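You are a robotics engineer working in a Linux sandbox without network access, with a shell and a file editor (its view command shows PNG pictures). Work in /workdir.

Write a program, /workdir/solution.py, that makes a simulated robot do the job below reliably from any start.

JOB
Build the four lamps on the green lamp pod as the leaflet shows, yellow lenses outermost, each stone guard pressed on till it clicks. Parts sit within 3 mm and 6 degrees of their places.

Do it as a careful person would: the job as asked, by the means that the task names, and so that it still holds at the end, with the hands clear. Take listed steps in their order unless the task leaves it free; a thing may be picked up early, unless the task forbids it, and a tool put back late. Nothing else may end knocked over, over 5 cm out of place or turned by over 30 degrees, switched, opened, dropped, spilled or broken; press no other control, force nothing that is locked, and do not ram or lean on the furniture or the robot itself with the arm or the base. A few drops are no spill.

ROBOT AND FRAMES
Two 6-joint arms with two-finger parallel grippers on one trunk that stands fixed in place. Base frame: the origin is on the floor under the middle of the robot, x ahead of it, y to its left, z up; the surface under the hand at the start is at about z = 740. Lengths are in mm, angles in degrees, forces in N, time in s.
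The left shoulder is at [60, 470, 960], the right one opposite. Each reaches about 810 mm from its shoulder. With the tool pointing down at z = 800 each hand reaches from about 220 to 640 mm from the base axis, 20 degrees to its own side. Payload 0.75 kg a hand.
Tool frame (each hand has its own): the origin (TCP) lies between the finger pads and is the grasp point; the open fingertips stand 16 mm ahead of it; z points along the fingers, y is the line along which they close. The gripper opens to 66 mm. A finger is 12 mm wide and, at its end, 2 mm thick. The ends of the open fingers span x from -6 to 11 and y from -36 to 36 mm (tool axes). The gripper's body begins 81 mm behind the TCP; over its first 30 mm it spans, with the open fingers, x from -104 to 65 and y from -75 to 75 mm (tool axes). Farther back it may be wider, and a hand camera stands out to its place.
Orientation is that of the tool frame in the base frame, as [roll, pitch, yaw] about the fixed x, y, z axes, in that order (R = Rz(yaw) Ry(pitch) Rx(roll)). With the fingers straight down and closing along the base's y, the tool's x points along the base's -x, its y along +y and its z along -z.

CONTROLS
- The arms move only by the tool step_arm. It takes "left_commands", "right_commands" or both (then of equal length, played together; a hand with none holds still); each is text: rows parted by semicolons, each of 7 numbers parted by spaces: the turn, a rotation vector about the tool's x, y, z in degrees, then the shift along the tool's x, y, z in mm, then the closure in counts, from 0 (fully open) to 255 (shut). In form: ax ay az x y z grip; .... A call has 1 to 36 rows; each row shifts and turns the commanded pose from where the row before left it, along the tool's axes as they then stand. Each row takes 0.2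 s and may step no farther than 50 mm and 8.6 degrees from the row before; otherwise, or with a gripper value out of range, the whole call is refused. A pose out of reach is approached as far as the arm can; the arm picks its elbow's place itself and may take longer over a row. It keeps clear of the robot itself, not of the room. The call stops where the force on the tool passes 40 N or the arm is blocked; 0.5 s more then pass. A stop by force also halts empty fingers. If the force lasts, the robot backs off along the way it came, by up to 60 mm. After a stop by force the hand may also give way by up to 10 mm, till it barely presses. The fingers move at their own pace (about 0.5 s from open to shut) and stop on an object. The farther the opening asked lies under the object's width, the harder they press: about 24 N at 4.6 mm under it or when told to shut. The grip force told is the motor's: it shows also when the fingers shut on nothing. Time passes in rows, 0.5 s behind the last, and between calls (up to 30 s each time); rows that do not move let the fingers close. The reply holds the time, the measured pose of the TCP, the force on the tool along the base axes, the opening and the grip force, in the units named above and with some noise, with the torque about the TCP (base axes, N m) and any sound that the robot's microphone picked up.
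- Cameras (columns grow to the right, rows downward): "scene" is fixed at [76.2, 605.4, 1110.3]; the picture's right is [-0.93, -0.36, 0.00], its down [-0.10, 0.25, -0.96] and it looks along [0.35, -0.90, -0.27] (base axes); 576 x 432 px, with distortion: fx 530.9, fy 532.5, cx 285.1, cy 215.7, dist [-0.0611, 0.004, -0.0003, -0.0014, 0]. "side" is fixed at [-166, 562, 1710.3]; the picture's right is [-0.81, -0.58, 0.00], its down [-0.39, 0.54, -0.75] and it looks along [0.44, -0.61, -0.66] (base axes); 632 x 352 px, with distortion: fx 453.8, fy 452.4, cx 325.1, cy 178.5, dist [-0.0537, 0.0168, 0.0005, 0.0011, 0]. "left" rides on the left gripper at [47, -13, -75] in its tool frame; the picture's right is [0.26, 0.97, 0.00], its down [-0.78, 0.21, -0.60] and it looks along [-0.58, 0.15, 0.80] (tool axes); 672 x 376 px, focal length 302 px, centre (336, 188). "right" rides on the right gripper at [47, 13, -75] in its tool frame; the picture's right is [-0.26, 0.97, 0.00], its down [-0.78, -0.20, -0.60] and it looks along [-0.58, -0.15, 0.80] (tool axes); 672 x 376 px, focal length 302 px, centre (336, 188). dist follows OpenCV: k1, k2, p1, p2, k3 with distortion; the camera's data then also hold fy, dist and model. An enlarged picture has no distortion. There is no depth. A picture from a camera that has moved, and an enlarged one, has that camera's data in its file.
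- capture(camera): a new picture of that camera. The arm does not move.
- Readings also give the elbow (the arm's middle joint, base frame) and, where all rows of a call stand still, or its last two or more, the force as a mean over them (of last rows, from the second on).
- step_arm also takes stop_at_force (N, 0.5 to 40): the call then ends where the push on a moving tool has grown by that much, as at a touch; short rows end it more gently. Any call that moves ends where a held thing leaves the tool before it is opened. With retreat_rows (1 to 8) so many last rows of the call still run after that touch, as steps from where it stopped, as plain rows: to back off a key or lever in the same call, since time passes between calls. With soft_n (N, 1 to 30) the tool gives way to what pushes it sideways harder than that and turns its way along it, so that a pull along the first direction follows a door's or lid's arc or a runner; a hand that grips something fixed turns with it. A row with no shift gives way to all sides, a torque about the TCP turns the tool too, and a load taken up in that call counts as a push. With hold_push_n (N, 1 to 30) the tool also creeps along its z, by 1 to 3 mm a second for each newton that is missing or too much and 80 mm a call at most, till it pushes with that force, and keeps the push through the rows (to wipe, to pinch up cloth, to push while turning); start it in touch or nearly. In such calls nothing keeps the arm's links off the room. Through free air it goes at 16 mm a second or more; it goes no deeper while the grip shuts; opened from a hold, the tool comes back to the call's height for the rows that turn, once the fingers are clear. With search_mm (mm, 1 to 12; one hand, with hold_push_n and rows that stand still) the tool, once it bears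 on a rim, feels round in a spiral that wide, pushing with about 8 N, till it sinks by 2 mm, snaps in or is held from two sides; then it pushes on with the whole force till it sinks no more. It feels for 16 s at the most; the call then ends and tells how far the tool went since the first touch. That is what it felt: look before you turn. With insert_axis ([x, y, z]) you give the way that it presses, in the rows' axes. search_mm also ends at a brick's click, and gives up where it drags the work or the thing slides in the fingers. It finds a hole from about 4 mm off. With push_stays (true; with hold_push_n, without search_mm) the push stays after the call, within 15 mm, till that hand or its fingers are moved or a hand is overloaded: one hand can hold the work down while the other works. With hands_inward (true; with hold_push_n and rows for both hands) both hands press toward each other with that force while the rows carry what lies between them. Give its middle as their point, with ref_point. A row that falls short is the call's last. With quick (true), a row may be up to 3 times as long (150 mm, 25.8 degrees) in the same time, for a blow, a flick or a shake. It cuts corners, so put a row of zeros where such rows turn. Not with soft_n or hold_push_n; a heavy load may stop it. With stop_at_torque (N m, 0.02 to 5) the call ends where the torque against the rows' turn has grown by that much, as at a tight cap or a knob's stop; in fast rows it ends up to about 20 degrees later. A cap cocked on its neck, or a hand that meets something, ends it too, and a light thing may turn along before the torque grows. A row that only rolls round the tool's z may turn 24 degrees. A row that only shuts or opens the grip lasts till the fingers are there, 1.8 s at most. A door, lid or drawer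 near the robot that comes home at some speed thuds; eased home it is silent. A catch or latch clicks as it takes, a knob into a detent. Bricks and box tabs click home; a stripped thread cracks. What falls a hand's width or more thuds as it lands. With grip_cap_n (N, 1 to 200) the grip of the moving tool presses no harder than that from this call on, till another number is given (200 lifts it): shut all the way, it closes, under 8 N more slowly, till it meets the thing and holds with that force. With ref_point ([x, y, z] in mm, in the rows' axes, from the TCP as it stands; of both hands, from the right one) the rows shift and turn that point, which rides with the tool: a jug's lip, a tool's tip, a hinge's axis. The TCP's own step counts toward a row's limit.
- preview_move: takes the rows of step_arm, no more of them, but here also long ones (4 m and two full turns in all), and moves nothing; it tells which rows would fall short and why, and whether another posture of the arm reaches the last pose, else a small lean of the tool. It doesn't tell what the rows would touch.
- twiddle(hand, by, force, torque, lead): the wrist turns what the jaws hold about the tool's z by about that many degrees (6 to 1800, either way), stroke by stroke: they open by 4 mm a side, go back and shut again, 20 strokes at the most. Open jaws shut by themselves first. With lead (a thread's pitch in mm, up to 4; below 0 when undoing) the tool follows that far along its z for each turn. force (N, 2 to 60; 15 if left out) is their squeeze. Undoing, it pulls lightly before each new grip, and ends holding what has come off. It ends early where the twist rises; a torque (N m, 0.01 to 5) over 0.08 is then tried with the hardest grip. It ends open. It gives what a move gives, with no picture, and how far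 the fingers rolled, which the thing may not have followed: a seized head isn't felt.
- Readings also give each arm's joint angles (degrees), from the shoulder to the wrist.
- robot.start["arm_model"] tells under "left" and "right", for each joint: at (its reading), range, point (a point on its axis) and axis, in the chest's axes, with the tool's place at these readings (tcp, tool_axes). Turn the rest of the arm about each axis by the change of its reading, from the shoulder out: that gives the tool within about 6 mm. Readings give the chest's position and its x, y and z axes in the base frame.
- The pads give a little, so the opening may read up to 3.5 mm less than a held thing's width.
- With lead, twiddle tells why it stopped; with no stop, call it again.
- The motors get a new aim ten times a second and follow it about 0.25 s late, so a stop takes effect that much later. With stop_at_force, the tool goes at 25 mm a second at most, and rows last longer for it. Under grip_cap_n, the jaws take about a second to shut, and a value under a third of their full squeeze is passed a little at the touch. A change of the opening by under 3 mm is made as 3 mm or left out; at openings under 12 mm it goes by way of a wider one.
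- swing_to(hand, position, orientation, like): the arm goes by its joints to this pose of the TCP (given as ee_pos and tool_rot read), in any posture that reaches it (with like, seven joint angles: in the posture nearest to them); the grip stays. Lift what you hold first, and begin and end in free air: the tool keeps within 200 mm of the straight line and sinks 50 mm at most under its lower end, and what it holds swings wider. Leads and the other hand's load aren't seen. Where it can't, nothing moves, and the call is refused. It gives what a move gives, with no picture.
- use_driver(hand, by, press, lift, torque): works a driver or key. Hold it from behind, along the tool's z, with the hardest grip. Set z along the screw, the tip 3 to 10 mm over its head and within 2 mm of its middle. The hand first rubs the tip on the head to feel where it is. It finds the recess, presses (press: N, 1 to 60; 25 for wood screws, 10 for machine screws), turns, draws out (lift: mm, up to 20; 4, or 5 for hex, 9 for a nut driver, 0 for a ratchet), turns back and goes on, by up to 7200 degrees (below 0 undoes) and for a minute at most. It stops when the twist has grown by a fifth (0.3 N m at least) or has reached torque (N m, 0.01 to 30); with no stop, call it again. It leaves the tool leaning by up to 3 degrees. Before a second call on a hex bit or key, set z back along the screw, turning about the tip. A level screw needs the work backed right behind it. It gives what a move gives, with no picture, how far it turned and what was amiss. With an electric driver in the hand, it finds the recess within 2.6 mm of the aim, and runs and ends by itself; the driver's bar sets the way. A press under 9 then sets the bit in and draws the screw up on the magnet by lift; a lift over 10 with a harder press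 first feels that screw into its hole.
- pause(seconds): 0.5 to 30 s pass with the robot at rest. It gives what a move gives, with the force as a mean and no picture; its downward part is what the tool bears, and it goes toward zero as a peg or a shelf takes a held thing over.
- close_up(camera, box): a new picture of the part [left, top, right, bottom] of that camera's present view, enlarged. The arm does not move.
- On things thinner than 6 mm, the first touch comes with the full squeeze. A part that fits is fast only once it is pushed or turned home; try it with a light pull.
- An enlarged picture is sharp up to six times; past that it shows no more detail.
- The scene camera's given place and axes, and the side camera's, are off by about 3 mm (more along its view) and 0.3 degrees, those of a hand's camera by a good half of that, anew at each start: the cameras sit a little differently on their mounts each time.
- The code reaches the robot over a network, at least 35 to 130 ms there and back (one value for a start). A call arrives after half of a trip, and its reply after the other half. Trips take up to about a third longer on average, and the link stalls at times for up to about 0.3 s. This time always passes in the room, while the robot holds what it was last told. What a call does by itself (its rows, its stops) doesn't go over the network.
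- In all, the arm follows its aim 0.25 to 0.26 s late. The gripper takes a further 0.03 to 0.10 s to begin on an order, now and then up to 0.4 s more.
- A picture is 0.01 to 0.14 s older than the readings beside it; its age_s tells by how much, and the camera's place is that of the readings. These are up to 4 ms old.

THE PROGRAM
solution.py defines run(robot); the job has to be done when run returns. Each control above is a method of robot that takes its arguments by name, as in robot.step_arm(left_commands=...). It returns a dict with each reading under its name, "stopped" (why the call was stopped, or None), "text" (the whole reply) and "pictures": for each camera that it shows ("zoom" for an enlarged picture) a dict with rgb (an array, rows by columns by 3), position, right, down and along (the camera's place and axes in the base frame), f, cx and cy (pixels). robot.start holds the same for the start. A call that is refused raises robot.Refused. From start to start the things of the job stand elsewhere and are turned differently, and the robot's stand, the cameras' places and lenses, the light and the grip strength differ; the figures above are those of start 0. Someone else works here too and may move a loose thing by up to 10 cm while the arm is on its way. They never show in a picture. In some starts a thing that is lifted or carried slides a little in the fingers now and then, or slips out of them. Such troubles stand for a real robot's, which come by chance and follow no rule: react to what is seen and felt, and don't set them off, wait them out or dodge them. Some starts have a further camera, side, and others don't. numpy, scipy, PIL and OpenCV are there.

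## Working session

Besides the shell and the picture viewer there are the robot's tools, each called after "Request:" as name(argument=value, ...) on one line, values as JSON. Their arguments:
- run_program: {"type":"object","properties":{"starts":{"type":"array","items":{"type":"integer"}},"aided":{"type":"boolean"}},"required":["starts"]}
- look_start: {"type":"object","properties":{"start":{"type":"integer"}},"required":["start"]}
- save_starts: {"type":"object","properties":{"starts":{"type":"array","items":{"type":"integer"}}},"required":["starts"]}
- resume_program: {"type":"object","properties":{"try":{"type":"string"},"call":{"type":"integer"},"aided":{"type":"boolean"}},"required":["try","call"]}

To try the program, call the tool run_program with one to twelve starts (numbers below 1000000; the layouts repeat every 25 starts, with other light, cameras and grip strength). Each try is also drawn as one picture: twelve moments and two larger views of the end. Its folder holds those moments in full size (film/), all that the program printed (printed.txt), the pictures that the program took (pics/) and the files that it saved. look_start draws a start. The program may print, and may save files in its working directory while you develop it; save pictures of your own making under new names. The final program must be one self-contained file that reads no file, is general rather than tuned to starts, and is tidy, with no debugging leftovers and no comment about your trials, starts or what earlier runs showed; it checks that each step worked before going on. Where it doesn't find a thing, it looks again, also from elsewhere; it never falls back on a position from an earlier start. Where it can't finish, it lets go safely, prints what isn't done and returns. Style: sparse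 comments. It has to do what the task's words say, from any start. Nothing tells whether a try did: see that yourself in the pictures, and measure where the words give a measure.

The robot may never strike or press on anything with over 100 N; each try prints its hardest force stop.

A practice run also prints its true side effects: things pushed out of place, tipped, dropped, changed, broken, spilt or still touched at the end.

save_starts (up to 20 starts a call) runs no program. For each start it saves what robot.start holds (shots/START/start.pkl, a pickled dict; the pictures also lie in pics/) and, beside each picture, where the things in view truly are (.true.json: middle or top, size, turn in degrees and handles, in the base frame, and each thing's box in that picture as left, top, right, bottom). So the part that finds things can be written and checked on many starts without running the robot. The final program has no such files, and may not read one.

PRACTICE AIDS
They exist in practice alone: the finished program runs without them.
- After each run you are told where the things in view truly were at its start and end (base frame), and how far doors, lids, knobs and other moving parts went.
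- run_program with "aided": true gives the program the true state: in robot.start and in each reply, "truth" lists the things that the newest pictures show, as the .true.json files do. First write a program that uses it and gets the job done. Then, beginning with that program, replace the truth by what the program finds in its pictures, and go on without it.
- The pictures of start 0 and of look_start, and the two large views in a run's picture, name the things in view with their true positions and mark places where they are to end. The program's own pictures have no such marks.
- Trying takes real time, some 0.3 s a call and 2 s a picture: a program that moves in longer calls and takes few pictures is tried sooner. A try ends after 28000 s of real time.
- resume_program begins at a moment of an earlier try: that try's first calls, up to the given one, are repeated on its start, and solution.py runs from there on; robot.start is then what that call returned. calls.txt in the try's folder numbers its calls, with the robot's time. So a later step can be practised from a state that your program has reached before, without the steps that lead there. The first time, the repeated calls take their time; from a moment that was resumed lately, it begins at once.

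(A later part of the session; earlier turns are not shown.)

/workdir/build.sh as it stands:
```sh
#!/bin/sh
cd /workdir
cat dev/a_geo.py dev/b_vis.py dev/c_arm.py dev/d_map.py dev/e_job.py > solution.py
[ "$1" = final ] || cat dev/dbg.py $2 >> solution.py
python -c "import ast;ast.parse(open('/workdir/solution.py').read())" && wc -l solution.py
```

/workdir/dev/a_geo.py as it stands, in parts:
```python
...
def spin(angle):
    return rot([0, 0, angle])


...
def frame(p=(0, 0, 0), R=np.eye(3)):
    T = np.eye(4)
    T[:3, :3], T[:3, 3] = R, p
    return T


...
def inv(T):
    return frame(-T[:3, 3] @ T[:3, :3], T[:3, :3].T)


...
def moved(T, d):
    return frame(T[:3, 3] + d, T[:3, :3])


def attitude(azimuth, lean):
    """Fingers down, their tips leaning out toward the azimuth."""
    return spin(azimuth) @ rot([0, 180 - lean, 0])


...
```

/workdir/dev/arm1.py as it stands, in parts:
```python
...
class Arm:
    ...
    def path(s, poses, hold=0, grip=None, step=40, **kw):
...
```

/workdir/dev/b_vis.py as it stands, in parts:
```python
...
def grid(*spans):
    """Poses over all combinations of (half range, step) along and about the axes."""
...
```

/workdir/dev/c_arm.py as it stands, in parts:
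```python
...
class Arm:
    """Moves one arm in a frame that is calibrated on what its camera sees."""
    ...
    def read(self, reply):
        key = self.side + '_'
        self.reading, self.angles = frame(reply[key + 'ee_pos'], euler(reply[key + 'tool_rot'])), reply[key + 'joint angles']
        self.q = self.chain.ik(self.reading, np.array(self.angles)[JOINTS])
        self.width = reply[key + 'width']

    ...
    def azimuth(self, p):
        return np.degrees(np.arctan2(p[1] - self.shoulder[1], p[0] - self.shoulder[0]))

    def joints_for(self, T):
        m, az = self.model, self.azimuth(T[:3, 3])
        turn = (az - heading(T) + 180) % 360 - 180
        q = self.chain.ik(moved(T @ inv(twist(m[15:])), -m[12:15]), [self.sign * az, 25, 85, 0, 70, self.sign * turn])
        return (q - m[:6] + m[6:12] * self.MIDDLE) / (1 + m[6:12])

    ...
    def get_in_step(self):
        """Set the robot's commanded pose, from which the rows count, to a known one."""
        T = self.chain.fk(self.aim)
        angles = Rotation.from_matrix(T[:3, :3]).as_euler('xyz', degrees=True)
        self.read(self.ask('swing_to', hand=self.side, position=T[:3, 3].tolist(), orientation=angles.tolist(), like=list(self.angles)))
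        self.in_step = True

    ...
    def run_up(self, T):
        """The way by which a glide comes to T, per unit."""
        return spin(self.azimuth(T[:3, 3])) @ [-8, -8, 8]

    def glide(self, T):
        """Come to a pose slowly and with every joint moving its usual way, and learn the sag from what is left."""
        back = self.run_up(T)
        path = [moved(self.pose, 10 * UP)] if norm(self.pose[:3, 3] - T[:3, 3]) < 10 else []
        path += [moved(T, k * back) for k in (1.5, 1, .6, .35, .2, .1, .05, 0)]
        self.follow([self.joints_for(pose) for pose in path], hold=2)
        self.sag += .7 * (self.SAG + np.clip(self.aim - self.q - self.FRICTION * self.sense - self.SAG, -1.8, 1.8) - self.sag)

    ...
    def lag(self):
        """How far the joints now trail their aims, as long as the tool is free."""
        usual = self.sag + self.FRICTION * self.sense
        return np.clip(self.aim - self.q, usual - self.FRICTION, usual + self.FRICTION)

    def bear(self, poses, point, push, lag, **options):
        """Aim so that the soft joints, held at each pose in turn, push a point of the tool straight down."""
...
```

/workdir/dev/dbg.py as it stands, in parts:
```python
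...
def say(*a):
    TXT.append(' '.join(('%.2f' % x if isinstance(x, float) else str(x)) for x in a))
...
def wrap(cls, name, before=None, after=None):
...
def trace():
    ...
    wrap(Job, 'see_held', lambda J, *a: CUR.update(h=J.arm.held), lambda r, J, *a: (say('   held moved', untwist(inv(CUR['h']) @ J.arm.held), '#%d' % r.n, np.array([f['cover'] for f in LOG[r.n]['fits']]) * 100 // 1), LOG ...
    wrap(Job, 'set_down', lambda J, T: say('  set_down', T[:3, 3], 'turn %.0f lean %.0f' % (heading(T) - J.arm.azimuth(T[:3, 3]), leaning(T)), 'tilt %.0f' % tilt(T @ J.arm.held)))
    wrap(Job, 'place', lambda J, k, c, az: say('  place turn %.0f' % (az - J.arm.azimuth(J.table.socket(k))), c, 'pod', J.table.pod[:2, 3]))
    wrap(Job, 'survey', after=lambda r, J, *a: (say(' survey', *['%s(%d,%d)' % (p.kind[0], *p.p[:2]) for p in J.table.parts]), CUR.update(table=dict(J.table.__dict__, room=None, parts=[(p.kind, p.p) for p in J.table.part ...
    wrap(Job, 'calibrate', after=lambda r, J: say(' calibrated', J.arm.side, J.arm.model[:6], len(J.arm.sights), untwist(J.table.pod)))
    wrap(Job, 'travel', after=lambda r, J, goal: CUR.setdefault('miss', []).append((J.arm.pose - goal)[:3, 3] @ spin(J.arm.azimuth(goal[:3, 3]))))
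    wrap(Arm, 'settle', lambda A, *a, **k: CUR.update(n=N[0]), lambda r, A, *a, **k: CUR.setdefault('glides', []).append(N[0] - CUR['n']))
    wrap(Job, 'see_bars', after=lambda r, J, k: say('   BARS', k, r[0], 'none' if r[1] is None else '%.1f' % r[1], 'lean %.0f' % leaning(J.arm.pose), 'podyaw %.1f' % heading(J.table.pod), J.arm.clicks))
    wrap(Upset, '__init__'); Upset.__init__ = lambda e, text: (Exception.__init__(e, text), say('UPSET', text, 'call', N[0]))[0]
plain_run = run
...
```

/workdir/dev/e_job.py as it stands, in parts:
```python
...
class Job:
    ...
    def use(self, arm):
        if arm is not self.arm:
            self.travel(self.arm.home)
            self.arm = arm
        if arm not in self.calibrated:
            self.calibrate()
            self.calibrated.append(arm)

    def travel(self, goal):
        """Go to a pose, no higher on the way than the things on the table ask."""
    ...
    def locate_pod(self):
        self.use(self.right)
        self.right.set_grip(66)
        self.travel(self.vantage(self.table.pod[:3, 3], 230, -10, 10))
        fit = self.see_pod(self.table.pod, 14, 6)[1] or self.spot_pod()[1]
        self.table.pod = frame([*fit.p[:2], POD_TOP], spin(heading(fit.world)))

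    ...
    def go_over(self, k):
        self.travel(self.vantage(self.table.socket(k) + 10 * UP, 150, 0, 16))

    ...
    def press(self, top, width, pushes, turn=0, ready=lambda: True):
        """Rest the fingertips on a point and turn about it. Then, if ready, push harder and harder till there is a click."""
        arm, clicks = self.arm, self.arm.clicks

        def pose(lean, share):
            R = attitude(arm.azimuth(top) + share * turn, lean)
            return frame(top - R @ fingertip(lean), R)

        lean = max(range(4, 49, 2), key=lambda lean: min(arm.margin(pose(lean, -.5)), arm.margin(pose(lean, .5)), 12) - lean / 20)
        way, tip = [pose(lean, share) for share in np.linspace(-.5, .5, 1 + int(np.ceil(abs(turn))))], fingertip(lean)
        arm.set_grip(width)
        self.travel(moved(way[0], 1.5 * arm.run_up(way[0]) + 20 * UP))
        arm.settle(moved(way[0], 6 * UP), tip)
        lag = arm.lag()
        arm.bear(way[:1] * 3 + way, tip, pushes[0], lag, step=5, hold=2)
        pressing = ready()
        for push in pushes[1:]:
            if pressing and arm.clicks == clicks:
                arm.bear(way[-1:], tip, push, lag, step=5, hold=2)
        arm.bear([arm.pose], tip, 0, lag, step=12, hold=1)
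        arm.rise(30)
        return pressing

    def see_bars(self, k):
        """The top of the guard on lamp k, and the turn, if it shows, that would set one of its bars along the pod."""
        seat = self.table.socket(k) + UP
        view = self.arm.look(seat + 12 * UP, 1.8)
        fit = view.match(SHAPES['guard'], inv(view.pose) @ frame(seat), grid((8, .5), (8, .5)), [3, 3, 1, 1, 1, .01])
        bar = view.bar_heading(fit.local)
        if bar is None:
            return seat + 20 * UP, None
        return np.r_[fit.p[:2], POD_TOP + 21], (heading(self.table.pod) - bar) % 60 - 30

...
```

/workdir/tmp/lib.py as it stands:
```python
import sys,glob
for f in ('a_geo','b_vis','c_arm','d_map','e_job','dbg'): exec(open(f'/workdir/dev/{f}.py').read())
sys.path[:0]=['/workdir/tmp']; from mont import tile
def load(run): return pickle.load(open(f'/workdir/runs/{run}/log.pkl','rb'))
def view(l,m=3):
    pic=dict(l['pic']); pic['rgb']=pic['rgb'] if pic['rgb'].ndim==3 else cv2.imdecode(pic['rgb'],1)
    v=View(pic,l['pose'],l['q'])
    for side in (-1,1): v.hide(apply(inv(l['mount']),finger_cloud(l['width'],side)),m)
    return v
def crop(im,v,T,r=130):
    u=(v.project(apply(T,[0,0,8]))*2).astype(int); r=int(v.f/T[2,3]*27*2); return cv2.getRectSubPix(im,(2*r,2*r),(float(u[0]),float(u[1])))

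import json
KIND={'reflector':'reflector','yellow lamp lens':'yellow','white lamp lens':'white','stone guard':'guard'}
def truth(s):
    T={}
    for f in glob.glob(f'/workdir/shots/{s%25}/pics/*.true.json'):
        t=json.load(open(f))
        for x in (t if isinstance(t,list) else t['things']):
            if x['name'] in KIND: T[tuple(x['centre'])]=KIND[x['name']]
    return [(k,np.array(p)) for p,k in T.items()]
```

Request:
run_program(starts=[87,56,57,58,59,60])

```text
start 87: the program ran to its end; ended at 882 s after 451 calls; force stops 0; side effects: none; picture: runs/034_start87/film.png
truly, at the start (base frame, mm): reflector middle [434.0, 77.0, 746.0], turned -42.0 degrees; yellow lamp lens middle [650.0, -336.0, 746.0], turned -93.0 degrees; reflector middle [468.0, -116.0, 746.0], turned 29.0 degrees; white lamp lens middle [577.0, -239.0, 746.0], turned -38.0 degrees; reflector middle [473.0, -249.0, 746.0], turned 37.0 degrees; white lamp lens middle [467.0, -59.0, 746.0], turned -4.0 degrees; reflector middle [520.0, -178.0, 746.0], turned 51.0 degrees; yellow lamp lens middle [604.0, 41.0, 746.0], turned 4.0 degrees; stone guard middle [583.0, -87.0, 750.0], turned 153.0 degrees; stone guard middle [397.0, -221.0, 750.0], turned -100.0 degrees; stone guard middle [469.0, -365.0, 750.0], turned -58.0 degrees; stone guard middle [561.0, -351.0, 750.0], turned 143.0 degrees; lamp pod middle [665.0, -160.0, 755.0], turned -90.0 degrees; red terminal middle [567.0, 145.0, 767.0], turned -90.0 degrees; green cell middle [555.0, 227.0, 759.0], turned -90.0 degrees
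truly, at the end (base frame, mm): reflector middle [666.0, -70.0, 766.0], turned -96.0 degrees; yellow lamp lens middle [666.0, -70.0, 772.0], turned -77.0 degrees; reflector middle [665.0, -178.0, 766.0], turned 13.0 degrees; white lamp lens middle [666.0, -178.0, 772.0], turned -36.0 degrees; reflector middle [665.0, -231.0, 766.0], turned 32.0 degrees; white lamp lens middle [665.0, -124.0, 772.0], turned -29.0 degrees; reflector middle [666.0, -124.0, 766.0], turned 4.0 degrees; yellow lamp lens middle [665.0, -231.0, 772.0], turned -66.0 degrees; stone guard middle [666.0, -69.0, 771.0], turned 148.0 degrees; stone guard middle [665.0, -231.0, 771.0], turned -90.0 degrees; stone guard middle [666.0, -177.0, 771.0], turned -32.0 degrees; stone guard middle [666.0, -123.0, 771.0], turned 149.0 degrees; cell strap middle [475.0, 340.0, 749.0], turned -90.0 degrees; green cell middle [555.0, 453.0, 759.0], turned -90.0 degrees; green cell middle [555.0, 407.0, 759.0], turned -90.0 degrees; green cell middle [555.0, 361.0, 759.0], turned -90.0 degrees
Upset: the stone guard has not clicked
All four lamps are built, and each stone guard has clicked.

start 56: the program ran to its end; ended at 881 s after 475 calls; force stops 0; side effects: none; picture: runs/034_start56/film.png
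truly, at the start (base frame, mm): reflector middle [491.0, 31.0, 746.0], turned 36.0 degrees; yellow lamp lens middle [564.0, -13.0, 746.0], turned 163.0 degrees; reflector middle [460.0, -135.0, 746.0], turned -94.0 degrees; white lamp lens middle [423.0, 53.0, 746.0], turned 94.0 degrees; reflector middle [323.0, -239.0, 746.0], turned -87.0 degrees; white lamp lens middle [376.0, -156.0, 746.0], turned 26.0 degrees; reflector middle [351.0, -3.0, 746.0], turned -17.0 degrees; yellow lamp lens middle [441.0, -67.0, 746.0], turned -31.0 degrees; stone guard middle [421.0, -424.0, 750.0], turned 137.0 degrees; stone guard middle [308.0, -123.0, 750.0], turned 38.0 degrees; stone guard middle [431.0, -285.0, 750.0], turned -97.0 degrees; stone guard middle [554.0, -343.0, 750.0], turned -134.0 degrees; red terminal middle [467.0, 145.0, 767.0], turned -90.0 degrees; black terminal middle [513.0, 145.0, 767.0], turned -90.0 degrees; green cell middle [455.0, 227.0, 759.0], turned -90.0 degrees; terminal board middle [512.0, 145.0, 746.0], turned -90.0 degrees
truly, at the end (base frame, mm): reflector middle [569.0, -226.0, 766.0], turned 10.0 degrees; yellow lamp lens middle [570.0, -226.0, 772.0], turned 144.0 degrees; reflector middle [573.0, -64.0, 766.0], turned -96.0 degrees; white lamp lens middle [571.0, -173.0, 772.0], turned 73.0 degrees; reflector middle [571.0, -172.0, 766.0], turned -84.0 degrees; white lamp lens middle [572.0, -118.0, 772.0], turned 20.0 degrees; reflector middle [572.0, -118.0, 766.0], turned -40.0 degrees; yellow lamp lens middle [573.0, -64.0, 772.0], turned -47.0 degrees; stone guard middle [571.0, -172.0, 771.0], turned 149.0 degrees; stone guard middle [570.0, -226.0, 771.0], turned 29.0 degrees; stone guard middle [572.0, -118.0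, 771.0], turned -92.0 degrees; stone guard middle [573.0, -64.0, 771.0], turned -91.0 degrees; cell strap middle [375.0, 340.0, 749.0], turned -90.0 degrees; green cell middle [455.0, 453.0, 759.0], turned -90.0 degrees; green cell middle [455.0, 407.0, 759.0], turned -90.0 degrees; green cell middle [455.0, 361.0, 759.0], turned -90.0 degrees
Upset: the grip on the reflector missed
All four lamps are built, and each stone guard has clicked.

start 57: the program ran to its end; ended at 815 s after 440 calls; force stops 0; side effects: none; picture: runs/034_start57/film.png
truly, at the start (base frame, mm): reflector middle [467.0, 64.0, 746.0], turned 76.0 degrees; yellow lamp lens middle [601.0, 65.0, 746.0], turned 61.0 degrees; reflector middle [371.0, 15.0, 746.0], turned -152.0 degrees; white lamp lens middle [325.0, -76.0, 746.0], turned 23.0 degrees; reflector middle [377.0, 131.0, 746.0], turned 20.0 degrees; white lamp lens middle [565.0, -352.0, 746.0], turned 148.0 degrees; reflector middle [460.0, -42.0, 746.0], turned -148.0 degrees; yellow lamp lens middle [388.0, -181.0, 746.0], turned -126.0 degrees; stone guard middle [435.0, -429.0, 750.0], turned 49.0 degrees; stone guard middle [474.0, -211.0, 750.0], turned 161.0 degrees; stone guard middle [531.0, -3.0, 750.0], turned -162.0 degrees; stone guard middle [426.0, -280.0, 750.0], turned 83.0 degrees; red terminal middle [467.0, 145.0, 767.0], turned -90.0 degrees; black terminal middle [513.0, 145.0, 767.0], turned -90.0 degrees; green cell middle [455.0, 227.0, 759.0], turned -90.0 degrees; terminal board middle [512.0, 145.0, 746.0], turned -90.0 degrees
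truly, at the end (base frame, mm): reflector middle [572.0, -171.0, 766.0], turned 52.0 degrees; yellow lamp lens middle [571.0, -224.0, 772.0], turned -17.0 degrees; reflector middle [573.0, -117.0, 766.0], turned -174.0 degrees; white lamp lens middle [572.0, -170.0, 772.0], turned -4.0 degrees; reflector middle [571.0, -224.0, 766.0], turned -21.0 degrees; white lamp lens middle [573.0, -116.0, 772.0], turned 175.0 degrees; reflector middle [574.0, -63.0, 766.0], turned -155.0 degrees; yellow lamp lens middle [574.0, -63.0, 772.0], turned -128.0 degrees; stone guard middle [573.0, -117.0, 771.0], turned 88.0 degrees; stone guard middle [574.0, -63.0, 771.0], turned 149.0 degrees; stone guard middle [571.0, -225.0, 771.0], turned -151.0 degrees; stone guard middle [572.0, -171.0, 771.0], turned 88.0 degrees; cell strap middle [375.0, 340.0, 749.0], turned -90.0 degrees; green cell middle [455.0, 407.0, 759.0], turned -90.0 degrees; green cell middle [455.0, 361.0, 759.0], turned -90.0 degrees; cell board middle [455.0, 340.0, 746.0], turned -90.0 degrees
Upset: the hand did not reach its place
All four lamps are built, and each stone guard has clicked.

start 58: the program ran to its end; ended at 668 s after 387 calls; force stops 0; side effects: none; picture: runs/034_start58/film.png
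truly, at the start (base frame, mm): reflector middle [311.0, -192.0, 746.0], turned -172.0 degrees; yellow lamp lens middle [359.0, 83.0, 746.0], turned -29.0 degrees; reflector middle [350.0, -26.0, 746.0], turned 48.0 degrees; white lamp lens middle [424.0, -87.0, 746.0], turned -152.0 degrees; reflector middle [339.0, -90.0, 746.0], turned 74.0 degrees; white lamp lens middle [487.0, -73.0, 746.0], turned -8.0 degrees; reflector middle [451.0, 5.0, 746.0], turned -130.0 degrees; yellow lamp lens middle [392.0, -178.0, 746.0], turned -52.0 degrees; stone guard middle [317.0, -314.0, 750.0], turned 144.0 degrees; stone guard middle [486.0, -188.0, 750.0], turned 96.0 degrees; stone guard middle [401.0, -463.0, 750.0], turned 158.0 degrees; stone guard middle [467.0, -305.0, 750.0], turned -174.0 degrees; red terminal middle [467.0, 145.0, 767.0], turned -90.0 degrees; lamp pod middle [565.0, -160.0, 755.0], turned -90.0 degrees; black terminal middle [513.0, 145.0, 767.0], turned -90.0 degrees; green cell middle [455.0, 227.0, 759.0], turned -90.0 degrees
truly, at the end (base frame, mm): reflector middle [573.0, -119.0, 766.0], turned 174.0 degrees; yellow lamp lens middle [573.0, -226.0, 772.0], turned -81.0 degrees; reflector middle [573.0, -172.0, 766.0], turned 18.0 degrees; white lamp lens middle [573.0, -119.0, 772.0], turned -162.0 degrees; reflector middle [573.0, -65.0, 766.0], turned 59.0 degrees; white lamp lens middle [573.0, -173.0, 772.0], turned -26.0 degrees; reflector middle [573.0, -226.0, 766.0], turned -159.0 degrees; yellow lamp lens middle [573.0, -65.0, 772.0], turned -69.0 degrees; stone guard middle [573.0, -172.0, 771.0], turned 149.0 degrees; stone guard middle [573.0, -64.0, 771.0], turned 90.0 degrees; stone guard middle [573.0, -118.0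, 771.0], turned -150.0 degrees; stone guard middle [573.0, -226.0, 771.0], turned -150.0 degrees; cell strap middle [375.0, 340.0, 749.0], turned -90.0 degrees; green cell middle [455.0, 453.0, 759.0], turned -90.0 degrees; green cell middle [455.0, 407.0, 759.0], turned -90.0 degrees; cell link middle [457.0, 535.0, 766.0], turned -90.0 degrees
All four lamps are built, and each stone guard has clicked.

start 59: the program ran to its end; ended at 665 s after 383 calls; force stops 0; side effects: none; picture: runs/034_start59/film.png
truly, at the start (base frame, mm): reflector middle [384.0, 66.0, 746.0], turned -23.0 degrees; yellow lamp lens middle [285.0, -36.0, 746.0], turned -113.0 degrees; reflector middle [417.0, -66.0, 746.0], turned 174.0 degrees; white lamp lens middle [480.0, -6.0, 746.0], turned 110.0 degrees; reflector middle [501.0, 58.0, 746.0], turned 7.0 degrees; white lamp lens middle [272.0, -169.0, 746.0], turned -169.0 degrees; reflector middle [377.0, 5.0, 746.0], turned -77.0 degrees; yellow lamp lens middle [400.0, -225.0, 746.0], turned -87.0 degrees; stone guard middle [513.0, -337.0, 750.0], turned 132.0 degrees; stone guard middle [425.0, -288.0, 750.0], turned -169.0 degrees; stone guard middle [365.0, -453.0, 750.0], turned -1.0 degrees; stone guard middle [363.0, -384.0, 750.0], turned 122.0 degrees; red terminal middle [417.0, 145.0, 767.0], turned -90.0 degrees; black terminal middle [463.0, 145.0, 767.0], turned -90.0 degrees; green cell middle [405.0, 227.0, 759.0], turned -90.0 degrees; terminal board middle [462.0, 145.0, 746.0], turned -90.0 degrees
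truly, at the end (base frame, mm): reflector middle [515.0, -170.0, 766.0], turned -39.0 degrees; yellow lamp lens middle [512.0, -62.0, 772.0], turned -125.0 degrees; reflector middle [514.0, -116.0, 766.0], turned 168.0 degrees; white lamp lens middle [515.0, -170.0, 772.0], turned 97.0 degrees; reflector middle [517.0, -224.0, 766.0], turned -13.0 degrees; white lamp lens middle [513.0, -116.0, 772.0], turned -172.0 degrees; reflector middle [512.0, -62.0, 766.0], turned -90.0 degrees; yellow lamp lens middle [518.0, -224.0, 772.0], turned -73.0 degrees; stone guard middle [512.0, -62.0, 771.0], turned 153.0 degrees; stone guard middle [514.0, -116.0, 771.0], turned -148.0 degrees; stone guard middle [516.0, -170.0, 771.0], turned 31.0 degrees; stone guard middle [518.0, -224.0, 771.0], turned 152.0 degrees; green cell middle [405.0, 453.0, 759.0], turned -90.0 degrees; green cell middle [405.0, 407.0, 759.0], turned -90.0 degrees; cell strap middle [325.0, 340.0, 749.0], turned -90.0 degrees; cell link middle [407.0, 535.0, 766.0], turned -90.0 degrees
All four lamps are built, and each stone guard has clicked.

start 60: the program ran to its end; ended at 676 s after 379 calls; force stops 0; side effects: none; picture: runs/034_start60/film.png
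truly, at the start (base frame, mm): reflector middle [254.0, -85.0, 746.0], turned -88.0 degrees; yellow lamp lens middle [423.0, -262.0, 746.0], turned -149.0 degrees; reflector middle [327.0, -48.0, 746.0], turned 7.0 degrees; white lamp lens middle [509.0, -376.0, 746.0], turned -9.0 degrees; reflector middle [277.0, 52.0, 746.0], turned 124.0 degrees; white lamp lens middle [434.0, -130.0, 746.0], turned -25.0 degrees; reflector middle [384.0, 41.0, 746.0], turned 164.0 degrees; yellow lamp lens middle [363.0, -148.0, 746.0], turned -104.0 degrees; stone guard middle [449.0, 0.0, 750.0], turned -179.0 degrees; stone guard middle [298.0, -166.0, 750.0], turned 73.0 degrees; stone guard middle [468.0, -486.0, 750.0], turned 33.0 degrees; stone guard middle [401.0, -338.0, 750.0], turned 101.0 degrees; red terminal middle [417.0, 145.0, 767.0], turned -90.0 degrees; black terminal middle [463.0, 145.0, 767.0], turned -90.0 degrees; terminal board middle [462.0, 145.0, 746.0], turned -90.0 degrees; cell link middle [509.0, 145.0, 766.0], turned -90.0 degrees
truly, at the end (base frame, mm): reflector middle [526.0, -228.0, 766.0], turned -121.0 degrees; yellow lamp lens middle [516.0, -67.0, 772.0], turned -125.0 degrees; reflector middle [516.0, -66.0, 766.0], turned -1.0 degrees; white lamp lens middle [519.0, -121.0, 772.0], turned 21.0 degrees; reflector middle [519.0, -120.0, 766.0], turned 97.0 degrees; white lamp lens middle [522.0, -174.0, 772.0], turned -23.0 degrees; reflector middle [523.0, -174.0, 766.0], turned 141.0 degrees; yellow lamp lens middle [526.0, -228.0, 772.0], turned -113.0 degrees; stone guard middle [526.0, -228.0, 771.0], turned 154.0 degrees; stone guard middle [516.0, -66.0, 771.0], turned 34.0 degrees; stone guard middle [519.0, -120.0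, 771.0], turned 93.0 degrees; stone guard middle [522.0, -174.0, 771.0], turned 94.0 degrees; green cell middle [405.0, 453.0, 759.0], turned -90.0 degrees; green cell middle [405.0, 407.0, 759.0], turned -90.0 degrees; cell strap middle [325.0, 340.0, 749.0], turned -90.0 degrees; cell link middle [407.0, 535.0, 766.0], turned -90.0 degrees
All four lamps are built, and each stone guard has clicked.
```

```bash
cd /workdir; python tmp/sum.py 034 | grep -v "no place to look" | cut -c1-170; for s in 87 57; do echo "== $s"; grep -v "see_pod\|no place" runs/034_start$s/log.txt | grep -B26 -A8 UPSET | cut -c1-130 | sed 's/  */ /g'; done
```

```text
== 034_start56 13 puts, last PUT guard 0 snaps 4 pod moved [6, 14, -1] END call 475 t 875 relays 1 left
    reflector 1 : UPSET the grip on the reflector missed call 97
    reflector 1 : again #43 place [ 557.9 -144.4  760.1] tilt 0.2 cov 0.91 0.47
== 034_start57 13 puts, last PUT guard 0 snaps 4 pod moved [4, 11, -2] END call 440 t 830 relays 1 left
    yellow 0 : UPSET the hand did not reach its place call 211
    guard 2 : held moved [ 0.8 -0.  -4.1 -0.1  0.5 -0. ] #79 [17. 24. 32. 64. 65. 62. 20. 29. 18.]
== 034_start58 12 puts, last PUT guard 0 snaps 4 pod moved [8, 13, -1] END call 387 t 737 relays 0 
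== 034_start59 12 puts, last PUT guard 0 snaps 4 pod moved [-2, 13, 1] END call 383 t 769 relays 0 
== 034_start60 12 puts, last PUT guard 0 snaps 4 pod moved [3, 10, 2] END call 379 t 718 relays 0 
== 034_start87 13 puts, last PUT guard 0 snaps 4 pod moved [1, 8, -1] END call 451 t 957 relays 1 left
    reflector 1 : again #28 place [ 663.3 -153.2  760.1] tilt 0.3 cov 0.89 0.51
    guard 3 : UPSET the stone guard has not clicked call 301
== 87
 place [-7. -2. 21.1] [-15.2 -0.6 2.8] 40.60 0
 place [-2.8 0. 16.8] [-17.9 -1.6 3.5] 40.60 0
 place [ 0.7 0.3 13.2] [-17.8 -0.2 2.5] 40.60 0
 lower [-0.1 0.5 9.1] [-16.4 -0.4 3.4] 40.60 0
 lower [0.5 0.4 5.4] [-16.5 -1.2 3. ] 40.60 0
 lower [1.6 0.4 3.3] [-16.4 -0.6 4.4] 40.60 0
 lower [2.2 0.2 2.4] [-7.9 0.6 8.7] 40.60 0
 lower [2.2 0.2 2.4] [-7.8 -0.9 7.8] 40.60 0
 #64 check guard [667.7 -66.1 760. ] tilt 0.3 cov 0.74 1.00
 #64 check guard [667.8 -66. 759.8] tilt 0.4 cov 0.74 1.00
 #66 see_bars guard [667.2 -66.3 760.5] tilt 0.6 cov 0.72 1.00
 BARS 3 [667.2 -66.3 781. ] 2.3 lean 22 podyaw 1.3 0
 press [ 2.5 0.7 28.2] [-16.4 -1.6 3.7] 33.50 0
 press [ 2.6 4.6 18.3] [7.3 0.5 6.6] 33.50 0
 #67 see_bars guard [668.9 -60.3 761.1] tilt 0.5 cov 0.26 0.89
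 BARS 3 [665.8 -66.1 781. ] none lean 47 podyaw 1.3 0
 press [ 1.9 4.5 18.3] [-2.1 0.3 10. ] 33.50 0
 press [ 1.1 4.6 18.2] [ 8.6 -1. 15.2] 33.50 0
 press [ 0.1 4.9 17.7] [ 4.1 0. 20.2] 33.50 0
 press [-0.9 5.1 17.5] [-0.9 -0.5 25.7] 33.50 0
 press [-1.3 5.3 17.4] [ 5.9 0.3 29.6] 33.90 0
 press [-1.9 5.5 17.4] [13.2 0.4 32.7] 33.90 0
 press [-0.7 7.3 18.7] [-13.1 -0.1 4.4] 33.50 0
 press [-1.3 8.3 40.6] [14.9 0.6 -4.8] 33.50 0
 #68 see_bars guard [664.2 -67.8 760.5] tilt 0.6 cov 0.71 1.00
 BARS 3 [664.2 -67.8 781. ] 0.3 lean 22 podyaw 1.3 0
UPSET the stone guard has not clicked call 301
 HUNT guard [666.6 -67.2 761.6] #70 call 303
 examined #72 2 [656.6 -65.2 762. ] -> OK [664.9 -67.7 770.9] tilt 0 cover 0.63 merit 2.23 true
 hunted (array([664.9, -67.7, 760.4]), 'tilt 0')
PUT guard 3 call 311 pod [ 667.4 -148.7 1.8] t 565
 #76 see_bars guard [664.5 -68. 760.4] tilt 0.6 cov 0.72 1.00
 BARS 3 [664.5 -68. 781. ] 0.9 lean 22 podyaw 1.9 0
 #77 see_bars guard [664.7 -68. 760.5] tilt 0.4 cov 0.71 0.96
 BARS 3 [664.7 -68. 781. ] 0.9 lean 48 podyaw 1.9 0
== 57
 lower [2.1 0.1 6.5] [-7.6 -0.2 4.5] 34.30 0
 #39 check white [ 559. -122.8 766. ] tilt 0.2 cov 0.98 1.00
 #39 check white [ 560. -122.5 764.6] tilt 17.3 cov 0.46 1.00
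PUT white 1 call 169 pod [ 559.9 -149.8 2. ] t 264
 #40 aim_at reflector [ 559.9 -176.9 759.5] tilt 0.2 cov 0.72 1.00
 pick right white [319. -70.2 737.1] turn 0 lean 4
 #41 pick white [318.7 -71.5 740.2] tilt 0.1 cov 0.99 1.00
 grasp at [319.9 -69.7 757.8] turn 0 lean 4
 grasped 33.80 [-3.5 -0. -2.1 0.1 1. -0. ] level 5
 place turn -0 [ 559.9 -176.9 759.5] pod [ 559. -149.9]
 place [-11.8 -2.8 25.1] [-10.8 -0.8 2.4] 33.80 0
 held moved [ 0.6 0.1 -0.2 0.2 0.3 0. ] #42 [68. 70. 72. 87. 87. 87. 50. 43. 24.]
 #42 place [ 559.2 -150.3 760.2] tilt 0.3 cov 0.74 0.23
 place [-6.7 -0.5 19.9] [-12. -0.1 2. ] 33.80 0
 place [-3.6 -0.3 15.7] [-11.6 -1.6 1.4] 33.80 0
 place [ 0.2 -0.2 11.1] [-12.3 0.4 1.2] 33.80 0
 lower [ 1.7 -0.1 9.9] [-12.8 -1.7 4.7] 33.80 0
 lower [2.6 0.2 6.7] [-10.9 -0.9 7.6] 33.80 0
 #43 check white [ 561. -175.6 766.5] tilt 0.2 cov 0.99 1.00
 #43 check white [ 561. -175.6 766.6] tilt 0.3 cov 0.99 1.00
PUT yellow 0 call 190 pod [ 560.1 -148.7 2. ] t 301
 #44 spot_pod [ 300.2 130. 1048.5] tilt 173.3 cov 0.99 1.00
 calibrated left [-0.4 0.2 0.7 0.4 -0.5 -2.8] 6 [ 560.1 -148.7 760. 0. 0. 2. ]
 pick left yellow [592.5 75.2 738.2] turn 0 lean 20
 #52 pick yellow [592.9 72.9 741.6] tilt 0.6 cov 0.98 1.00
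 grasp at [592.1 73.6 760.7] turn 0 lean 20
UPSET the hand did not reach its place call 211
 survey g(468,-201) g(434,-419) g(424,-277) y(590,74) g(522,5)
PUT yellow 0 call 234 pod [ 560.9 -148.6 0.5] t 368
 pick left yellow [590.9 74.9 738.2] turn 45 lean 40
 #63 pick yellow [594.1 72.6 740.4] tilt 0.7 cov 0.90 1.00
 grasp at [589.1 71.8 759.3] turn 45 lean 40
 grasped 33.80 [-0.8 0. -0.2 -0.1 0. 0.2] level 40
 set_down [457. -86.2 759.1] turn 0 lean 40 tilt 0
 #64 aim_at reflector [ 562.2 -229.9 759.9] tilt 0.1 cov 0.69 1.00
```

```bash
cd /workdir && for s in 87 56 57 58 59 60; do echo -n "$s: "; grep BARS runs/034_start$s/log.txt | sed 's/.*BARS \([0-9]\) \[.*\] \([^ ]*\) lean.*/\1:\2/' | tr '\n' ' '; echo; done
```

```text
87: 3:2.3 3:none 3:0.3 3:0.9 3:0.9 3:2.9 2:-6.3 2:-0.3 2:0.7 1:15.6 1:1.6 1:0.6 0:27.5 0:0.5 0:0.5 
56: 3:15.6 3:-0.4 3:-0.4 2:3.3 2:0.3 2:0.3 1:-12.4 1:-0.4 1:-0.4 0:17.9 0:0.9 0:-0.1 
57: 3:-13.1 3:0.9 3:0.9 2:11.3 2:1.3 2:0.3 1:3.5 1:0.5 1:0.5 0:6.4 0:0.4 0:-0.6 
58: 3:-4.6 3:0.4 3:1.4 2:21.9 2:-0.1 2:-0.0 1:3.9 1:0.9 1:0.9 0:19.7 0:-0.3 0:-0.3 
59: 3:-12.2 3:-1.2 3:-0.2 2:-4.8 2:-0.8 2:0.2 1:10.1 1:1.1 1:0.1 0:23.9 0:-0.1 0:-0.1 
60: 3:-26.8 3:-0.8 3:-0.8 2:21.7 2:0.7 2:0.7 1:-8.7 1:-0.7 1:-0.7 0:-5.1 0:-0.1 0:-0.1 
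```

```bash
cd /workdir && sed -n '204,213p' runs/034_start57/calls.txt | cut -c1-260; python - <<'E'
import json,glob,collections
c=collections.defaultdict(list)
for s in range(25):
    for f in glob.glob(f'/workdir/shots/{s}/pics/*.true.json'):
        t=json.load(open(f)); x=[x for x in (t if isinstance(t,list) else t['things']) if x['name']=='lamp pod']
        if x: c[x[0]['centre'][0]].append(s); break
print(dict(c))
E
python - <<'E'
import sys; sys.path.insert(0,'/workdir/tmp')
from lib import *
L=load('034_start57'); print(L[52]['q'],L[63]['q'])
ims=[cv2.imdecode(L[i]['pic']['rgb'],1)[:,:,::-1] for i in (52,63)]
cv2.imwrite('/workdir/tmp/a.png',np.hstack([cv2.resize(i,(600,336)) for i in ims]))
E
```

```text
204 365.7 s step_arm
205 365.7 s close_up
206 370.2 s step_arm
207 370.2 s close_up
208 373.0 s step_arm
209 375.6 s step_arm
210 378.1 s step_arm
211 380.7 s step_arm
212 382.5 s step_arm
213 384.6 s step_arm
{565.0: [3, 8], 515.0: [4, 9], 665.0: [12]}
[36.8 60.8 41.7 -0.5 57.5  2.5] [ 49.2  57.4  55.4 -43.9  50.5  83.8]
```

View /workdir/tmp/a.png

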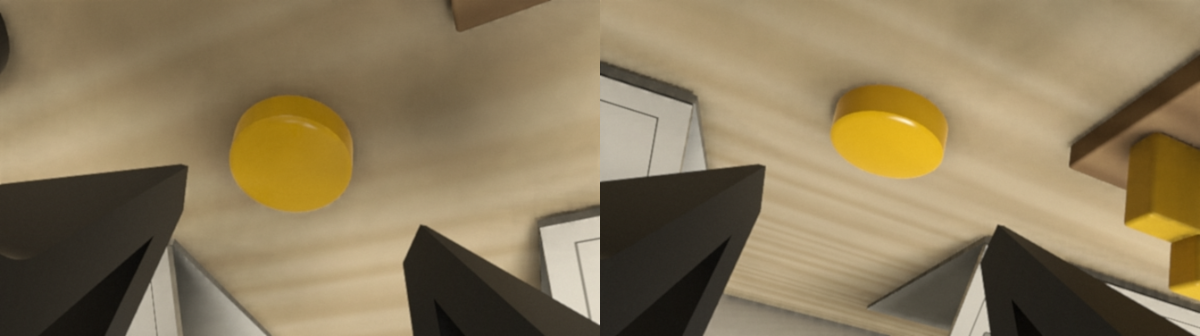

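```bash
cd /workdir && cp -r dev old/dev_034 && python - <<'E'
def sub(p,*pairs):
    s=open(p).read()
    for a,b in pairs:
        assert s.count(a)==1,(a,s.count(a))
        s=s.replace(a,b)
    open(p,'w').write(s)
sub('dev/e_job.py',
('''        arm.bear(way[:1] * 3 + way, tip, pushes[0], lag, step=5, hold=2)
        pressing = ready()
''','''        arm.bear(way[:1], tip, pushes[0], lag, step=5, hold=2)
        if turn:
            swing = arm.joints_for(way[-1])[0] - arm.joints_for(way[0])[0]
            lag[0] += arm.FRICTION[0] * (np.clip(swing / .1, -1, 1) - arm.sense[0])
            arm.bear(way, tip, pushes[0], lag, hold=2)
        pressing = ready()
'''),
("inv(view.pose) @ frame(seat), grid((8, .5), (8, .5)), [3, 3, 1, 1, 1, .01])","inv(view.pose) @ frame(seat), grid((8, .7), (8, .7), (4, 1)), [3, 3, 2, 1, 1, .01])"))
sub('dev/dbg.py',
("    wrap(Upset, '__init__')","""    wrap(Job, 'press', lambda J, top, *a: CUR.update(centre=top))
    def on_glide(r, A, T):
        CUR.setdefault('gl', []).append('%s %s sag %s' % (A.side, (A.pose - T)[:3, 3] @ spin(A.azimuth(T[:3, 3])), np.array(A.sag[:3]) * 100 // 1) + ' q %s F %s' % (A.q[:3], A.force))
    wrap(Arm, 'glide', after=on_glide)
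    plain_settle = Arm.settle
    def settle(A, *a, **k):
        CUR['gl'] = []
        try: plain_settle(A, *a, **k)
        finally:
            if len(CUR['gl']) > 2: [say('      glide', g) for g in CUR['gl']]
    Arm.settle = settle
    wrap(Upset, '__init__')"""))
E
cat > dev/x6.py <<'E'

plain_home = Job.press_home
def trials(J, k):
    if k >= 2:
        J.locate_pod()
        for angle in (20, -20, 8, -8, 28, -28) if k == 3 else (20, -20):
            J.go_over(k); top, t0 = J.see_bars(k); got = []
            J.press(top, 34, (5,), angle, lambda: got.append(J.see_bars(k)))
            J.go_over(k); top1, t1 = J.see_bars(k)
            say('   TRIAL ask', angle, 'got %.0f' % ((t0 - t1 + 30) % 60 - 30), 'in place', got[0][1] and '%.0f' % ((t0 - got[0][1] + 30) % 60 - 30), top1 - top)
    plain_home(J, k)
Job.press_home = trials
E
./build.sh x dev/x6.py
```

```text
1661 solution.py
```

Request:
run_program(starts=[87,12,57], aided=true)

```text
start 87: the program ran to its end; ended at 1025 s after 519 calls; force stops 0; side effects: none; picture: runs/035_start87/film.png
truly, at the start (base frame, mm): reflector middle [434.0, 77.0, 746.0], turned -42.0 degrees; yellow lamp lens middle [650.0, -336.0, 746.0], turned -93.0 degrees; reflector middle [468.0, -116.0, 746.0], turned 29.0 degrees; white lamp lens middle [577.0, -239.0, 746.0], turned -38.0 degrees; reflector middle [473.0, -249.0, 746.0], turned 37.0 degrees; white lamp lens middle [467.0, -59.0, 746.0], turned -4.0 degrees; reflector middle [520.0, -178.0, 746.0], turned 51.0 degrees; yellow lamp lens middle [604.0, 41.0, 746.0], turned 4.0 degrees; stone guard middle [583.0, -87.0, 750.0], turned 153.0 degrees; stone guard middle [397.0, -221.0, 750.0], turned -100.0 degrees; stone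 guard middle [469.0, -365.0, 750.0], turned -58.0 degrees; stone guard middle [561.0, -351.0, 750.0], turned 143.0 degrees; lamp pod middle [665.0, -160.0, 755.0], turned -90.0 degrees; red terminal middle [567.0, 145.0, 767.0], turned -90.0 degrees; green cell middle [555.0, 227.0, 759.0], turned -90.0 degrees
truly, at the end (base frame, mm): reflector middle [665.0, -66.0, 766.0], turned -84.0 degrees; yellow lamp lens middle [665.0, -66.0, 772.0], turned -55.0 degrees; reflector middle [666.0, -175.0, 766.0], turned 11.0 degrees; white lamp lens middle [666.0, -175.0, 772.0], turned -34.0 degrees; reflector middle [667.0, -228.0, 766.0], turned 32.0 degrees; white lamp lens middle [665.0, -121.0, 772.0], turned -22.0 degrees; reflector middle [665.0, -120.0, 766.0], turned 1.0 degrees; yellow lamp lens middle [666.0, -228.0, 772.0], turned -62.0 degrees; stone guard middle [665.0, -66.0, 771.0], turned 148.0 degrees; stone guard middle [667.0, -228.0, 771.0], turned -90.0 degrees; stone guard middle [666.0, -174.0, 771.0], turned -30.0 degrees; stone guard middle [665.0, -120.0, 771.0], turned 150.0 degrees; cell strap middle [475.0, 340.0, 749.0], turned -90.0 degrees; green cell middle [555.0, 453.0, 759.0], turned -90.0 degrees; green cell middle [555.0, 407.0, 759.0], turned -90.0 degrees; green cell middle [555.0, 361.0, 759.0], turned -90.0 degrees
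All four lamps are built, and each stone guard has clicked.

start 12: the program ran to its end; ended at 986 s after 517 calls; force stops 0; side effects: none; picture: runs/035_start12/film.png
truly, at the start (base frame, mm): reflector middle [434.0, 77.0, 746.0], turned -42.0 degrees; yellow lamp lens middle [650.0, -336.0, 746.0], turned -93.0 degrees; reflector middle [468.0, -116.0, 746.0], turned 29.0 degrees; white lamp lens middle [577.0, -239.0, 746.0], turned -38.0 degrees; reflector middle [473.0, -249.0, 746.0], turned 37.0 degrees; white lamp lens middle [467.0, -59.0, 746.0], turned -4.0 degrees; reflector middle [520.0, -178.0, 746.0], turned 51.0 degrees; yellow lamp lens middle [604.0, 41.0, 746.0], turned 4.0 degrees; stone guard middle [583.0, -87.0, 750.0], turned 153.0 degrees; stone guard middle [397.0, -221.0, 750.0], turned -100.0 degrees; stone guard middle [469.0, -365.0, 750.0], turned -58.0 degrees; stone guard middle [561.0, -351.0, 750.0], turned 143.0 degrees; lamp pod middle [665.0, -160.0, 755.0], turned -90.0 degrees; red terminal middle [567.0, 145.0, 767.0], turned -90.0 degrees
truly, at the end (base frame, mm): reflector middle [668.0, -69.0, 766.0], turned -93.0 degrees; yellow lamp lens middle [668.0, -70.0, 772.0], turned -74.0 degrees; reflector middle [666.0, -178.0, 766.0], turned 13.0 degrees; white lamp lens middle [666.0, -178.0, 772.0], turned -33.0 degrees; reflector middle [665.0, -231.0, 766.0], turned 32.0 degrees; white lamp lens middle [666.0, -124.0, 772.0], turned -30.0 degrees; reflector middle [666.0, -123.0, 766.0], turned -2.0 degrees; yellow lamp lens middle [665.0, -231.0, 772.0], turned -53.0 degrees; stone guard middle [667.0, -69.0, 771.0], turned 153.0 degrees; stone guard middle [666.0, -231.0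, 771.0], turned -92.0 degrees; stone guard middle [666.0, -177.0, 771.0], turned -31.0 degrees; stone guard middle [667.0, -123.0, 771.0], turned 150.0 degrees; cell strap middle [475.0, 340.0, 749.0], turned -90.0 degrees; green cell middle [555.0, 453.0, 759.0], turned -90.0 degrees; green cell middle [555.0, 407.0, 759.0], turned -90.0 degrees; green cell middle [555.0, 361.0, 759.0], turned -90.0 degrees
All four lamps are built, and each stone guard has clicked.

start 57: the program ran to its end; ended at 1419 s after 715 calls; force stops 0; side effects: none; picture: runs/035_start57/film.png
truly, at the start (base frame, mm): reflector middle [467.0, 64.0, 746.0], turned 76.0 degrees; yellow lamp lens middle [601.0, 65.0, 746.0], turned 61.0 degrees; reflector middle [371.0, 15.0, 746.0], turned -152.0 degrees; white lamp lens middle [325.0, -76.0, 746.0], turned 23.0 degrees; reflector middle [377.0, 131.0, 746.0], turned 20.0 degrees; white lamp lens middle [565.0, -352.0, 746.0], turned 148.0 degrees; reflector middle [460.0, -42.0, 746.0], turned -148.0 degrees; yellow lamp lens middle [388.0, -181.0, 746.0], turned -126.0 degrees; stone guard middle [435.0, -429.0, 750.0], turned 49.0 degrees; stone guard middle [474.0, -211.0, 750.0], turned 161.0 degrees; stone guard middle [531.0, -3.0, 750.0], turned -162.0 degrees; stone guard middle [426.0, -280.0, 750.0], turned 83.0 degrees; red terminal middle [467.0, 145.0, 767.0], turned -90.0 degrees; black terminal middle [513.0, 145.0, 767.0], turned -90.0 degrees; green cell middle [455.0, 227.0, 759.0], turned -90.0 degrees; terminal board middle [512.0, 145.0, 746.0], turned -90.0 degrees
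truly, at the end (base frame, mm): reflector middle [574.0, -172.0, 766.0], turned 49.0 degrees; yellow lamp lens middle [570.0, -226.0, 772.0], turned -40.0 degrees; reflector middle [577.0, -118.0, 766.0], turned -174.0 degrees; white lamp lens middle [575.0, -172.0, 772.0], turned -5.0 degrees; reflector middle [571.0, -226.0, 766.0], turned -22.0 degrees; white lamp lens middle [578.0, -118.0, 772.0], turned 168.0 degrees; reflector middle [580.0, -64.0, 766.0], turned -157.0 degrees; yellow lamp lens middle [580.0, -64.0, 772.0], turned -125.0 degrees; stone guard middle [574.0, -172.0, 771.0], turned 85.0 degrees; stone guard middle [581.0, -64.0, 771.0], turned 146.0 degrees; stone guard middle [531.0, -3.0, 750.0], turned -162.0 degrees; stone guard middle [578.0, -118.0, 771.0], turned 85.0 degrees; cell strap middle [375.0, 340.0, 749.0], turned -90.0 degrees; green cell middle [455.0, 407.0, 759.0], turned -90.0 degrees; green cell middle [455.0, 361.0, 759.0], turned -90.0 degrees; cell board middle [455.0, 340.0, 746.0], turned -90.0 degrees
Upset: the hand did not reach its place
Upset: the hand did not reach its place
Upset: the hand did not reach its place
Upset: the hand did not reach its place
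Upset: the hand did not reach its place
Upset: the hand did not reach its place
Upset: the hand did not reach its place
Upset: the hand did not reach its place
Upset: the hand did not reach its place
Not done: the stone guard on lamp 1 from the right.
```

```bash
cd /workdir && grep -E "glide|UPSET the|grasp at|pick " runs/035_start57/log.txt | grep -v "#" | grep -B6 "UPSET the" | head -34 | sed 's/  */ /g' | cut -c1-150; echo; for s in 87 12; do grep -E "TRIAL|glide " runs/035_start$s/log.txt | sed 's/  */ /g' | cut -c1-150; done
```

```text
 pick right yellow [ 383.9 -174.6 737.5] turn 0 lean 8
 grasp at [ 384. -173.5 759. ] turn -0 lean 8
 pick right white [ 562.4 -341.6 739.3] turn 0 lean 8
 grasp at [ 563.4 -341.1 760.2] turn -0 lean 8
 pick right white [318.1 -70. 737.3] turn 0 lean 4
 grasp at [319.1 -69.6 757.7] turn 0 lean 4
UPSET there is no place to look from call 207
 pick left yellow [591.1 75.3 738.5] turn 0 lean 20
 grasp at [591.1 74.5 760.8] turn 0 lean 20
UPSET the hand did not reach its place call 213
--
 glide right [ 0.5 -0.4 0.3] sag [ 79. -120. -62.] q [ 7.5 23.4 116.5] F [-5.5 -1. 3. ]
 glide right [-1.8 1.9 0. ] sag [ 49. -61. -200.] q [31.8 55.8 49.5] F [-12.5 -8. 2.2]
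 glide right [-1.4 0.6 -0.8] sag [ 47. -48. -225.] q [31.6 55.8 49.6] F [-13.2 -8. 1.3]
 glide right [-1.3 -0.5 0.5] sag [ 39. -30. -232.] q [31.7 55.7 49.5] F [-13. -8.9 1.9]
 pick right guard [521.7 5.8 738.4] turn 0 lean 20
 grasp at [522.5 5.1 763.5] turn 0 lean 20
UPSET the hand did not reach its place call 504
 glide right [-4. 1.9 -2.8] sag [ 35. 54. -235.] q [45.8 65.7 36.4] F [-12. -13.9 2.2]
 glide right [ -9.5 -0.4 -12.1] sag [ 37. 79. -235.] q [45.7 66.3 36.6] F [-12.1 -13.8 2.9]
 glide right [-10.4 0.1 -16.2] sag [ 41. 86. -235.] q [45.7 66.9 36.2] F [-13.3 -14.3 1.9]
 glide right [-10.1 1.2 -17.3] sag [ 27. 75. -235.] q [46. 67.2 35.6] F [-13. -14.4 3.1]
 pick right guard [523.9 5.5 737.9] turn 0 lean 20
 grasp at [522.5 5. 763.7] turn -0 lean 20
UPSET the hand did not reach its place call 532
 glide right [-11. -1.5 -15.9] sag [ 35. 85. -235.] q [45.7 66.5 36.8] F [-12.1 -13.2 2.1]
 glide right [ -9.6 -1.4 -16.4] sag [ 44. 84. -235.] q [45.7 67. 35.9] F [-13.5 -13.3 2.8]
 glide right [ -9.9 0.5 -16.2] sag [ 38. 83. -235.] q [45.9 67. 35.8] F [-2.8 -5. 2.9]
 glide right [-11.1 0.3 -17.2] sag [ 38. 88. -235.] q [45.8 66.7 36.6] F [-11.3 -10.9 2.6]
 pick right guard [522.9 5.3 738.5] turn 0 lean 20
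 grasp at [522.7 5. 763.8] turn 0 lean 20
UPSET the hand did not reach its place call 562
 glide right [-12.3 1.3 -16.9] sag [ 35. 89. -235.] q [45.8 66.3 37.4] F [-12.8 -13.4 3.5]
 glide right [-12.3 0.6 -18.4] sag [ 30. 89. -235.] q [45.8 67. 36.3] F [-11.9 -13.2 3.1]

 TRIAL ask 20 got 4 in place 4 [-0.3 -0.3 0. ]
 TRIAL ask -20 got -9 in place -9 [-0.2 0.2 0. ]
 TRIAL ask 8 got 2 in place 2 [0.7 0.2 0. ]
 TRIAL ask -8 got 3 in place None [-0.7 -0.5 0. ]
 TRIAL ask 28 got 7 in place 5 [-0.5 0.2 0. ]
 TRIAL ask -28 got -9 in place None [-0.2 -0.7 0. ]
 TRIAL ask 20 got 16 in place 19 [1. 0. 0.]
 TRIAL ask -20 got -23 in place -19 [0.8 1.8 0. ]
 glide right [ 0.9 2.1 -2. ] sag [ 8. -202. 110.] q [24.5 58.1 48.6] F [-14.6 -6.8 1.7]
 glide right [1.9 0.4 1.6] sag [ 8. -211. 120.] q [24.3 57.6 49. ] F [-14. -7.2 1.8]
 glide right [1.5 0.2 1.7] sag [ 7. -228. 123.] q [24.3 57.7 48.6] F [-14.5 -6.8 1.1]
 glide right [2.8 0.5 3.9] sag [ 5. -225. 124.] q [24.3 57.4 49. ] F [-10.5 -5.8 1.9]
 glide right [ 0.6 -1.4 1.2] sag [ 13. -137. -24.] q [22.2 42.2 90.1] F [-8.1 -4.3 2.2]
 glide right [-0.4 -1.5 -0.6] sag [ 24. -139. -30.] q [22.1 42.5 90.2] F [-7.9 -3.3 3.7]
 glide right [0.4 0.2 0.7] sag [ 15. -125. -45.] q [22.4 42.2 90.3] F [-7.6 -3.6 2.6]
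 TRIAL ask 20 got 6 in place 7 [-0.5 0.3 0. ]
 TRIAL ask -20 got -4 in place -5 [0.7 0.4 0. ]
 TRIAL ask 8 got 6 in place 5 [0.4 0.4 0. ]
 TRIAL ask -8 got -2 in place -4 [0.7 0.2 0. ]
 TRIAL ask 28 got 11 in place 10 [-0.7 -0.5 0. ]
 TRIAL ask -28 got -16 in place None [1.7 2.7 0. ]
 TRIAL ask 20 got 23 in place 19 [-0.4 0.3 0. ]
 TRIAL ask -20 got -20 in place -20 [2.9 1.9 0. ]
```

```bash
cd /workdir && cat > dev/x7.py <<'E'

def lagtest(J, tag):
    A = J.right; J.use(A); keep = A.sag.copy(); out = []
    for again in (0, 1):
        if again: A.get_in_step()
        for p, lean in (([520, -20, 830], 20), ([380, -250, 830], 5)):
            T = frame(p, attitude(A.azimuth(np.array(p)), lean)); A.sag = A.SAG.copy()
            J.travel(moved(T, 1.5 * A.run_up(T))); A.glide(T)
            lag = A.aim - A.q - A.FRICTION * A.sense
            out.append('%s' % np.round(lag * 100).astype(int))
        if not tag.startswith('sync'): break
    say('  LAG', tag, 'q2 %.0f' % A.joints_for(frame([520, -20, 830], attitude(44, 20)))[2], *out)
    A.sag = keep
def before(J):
    n = len(J.done)
    if CUR.get('n') != n or True: lagtest(J, ('sync %d' if n == 7 else 'at %d') % n)
    if n == 8: say('enough'); raise SystemExit
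wrap(Job, 'put_on_next', before)
plain2 = run
def run(robot):
    with suppress(SystemExit): plain2(robot)
E
./build.sh x dev/x7.py
```

```text
1670 solution.py
```

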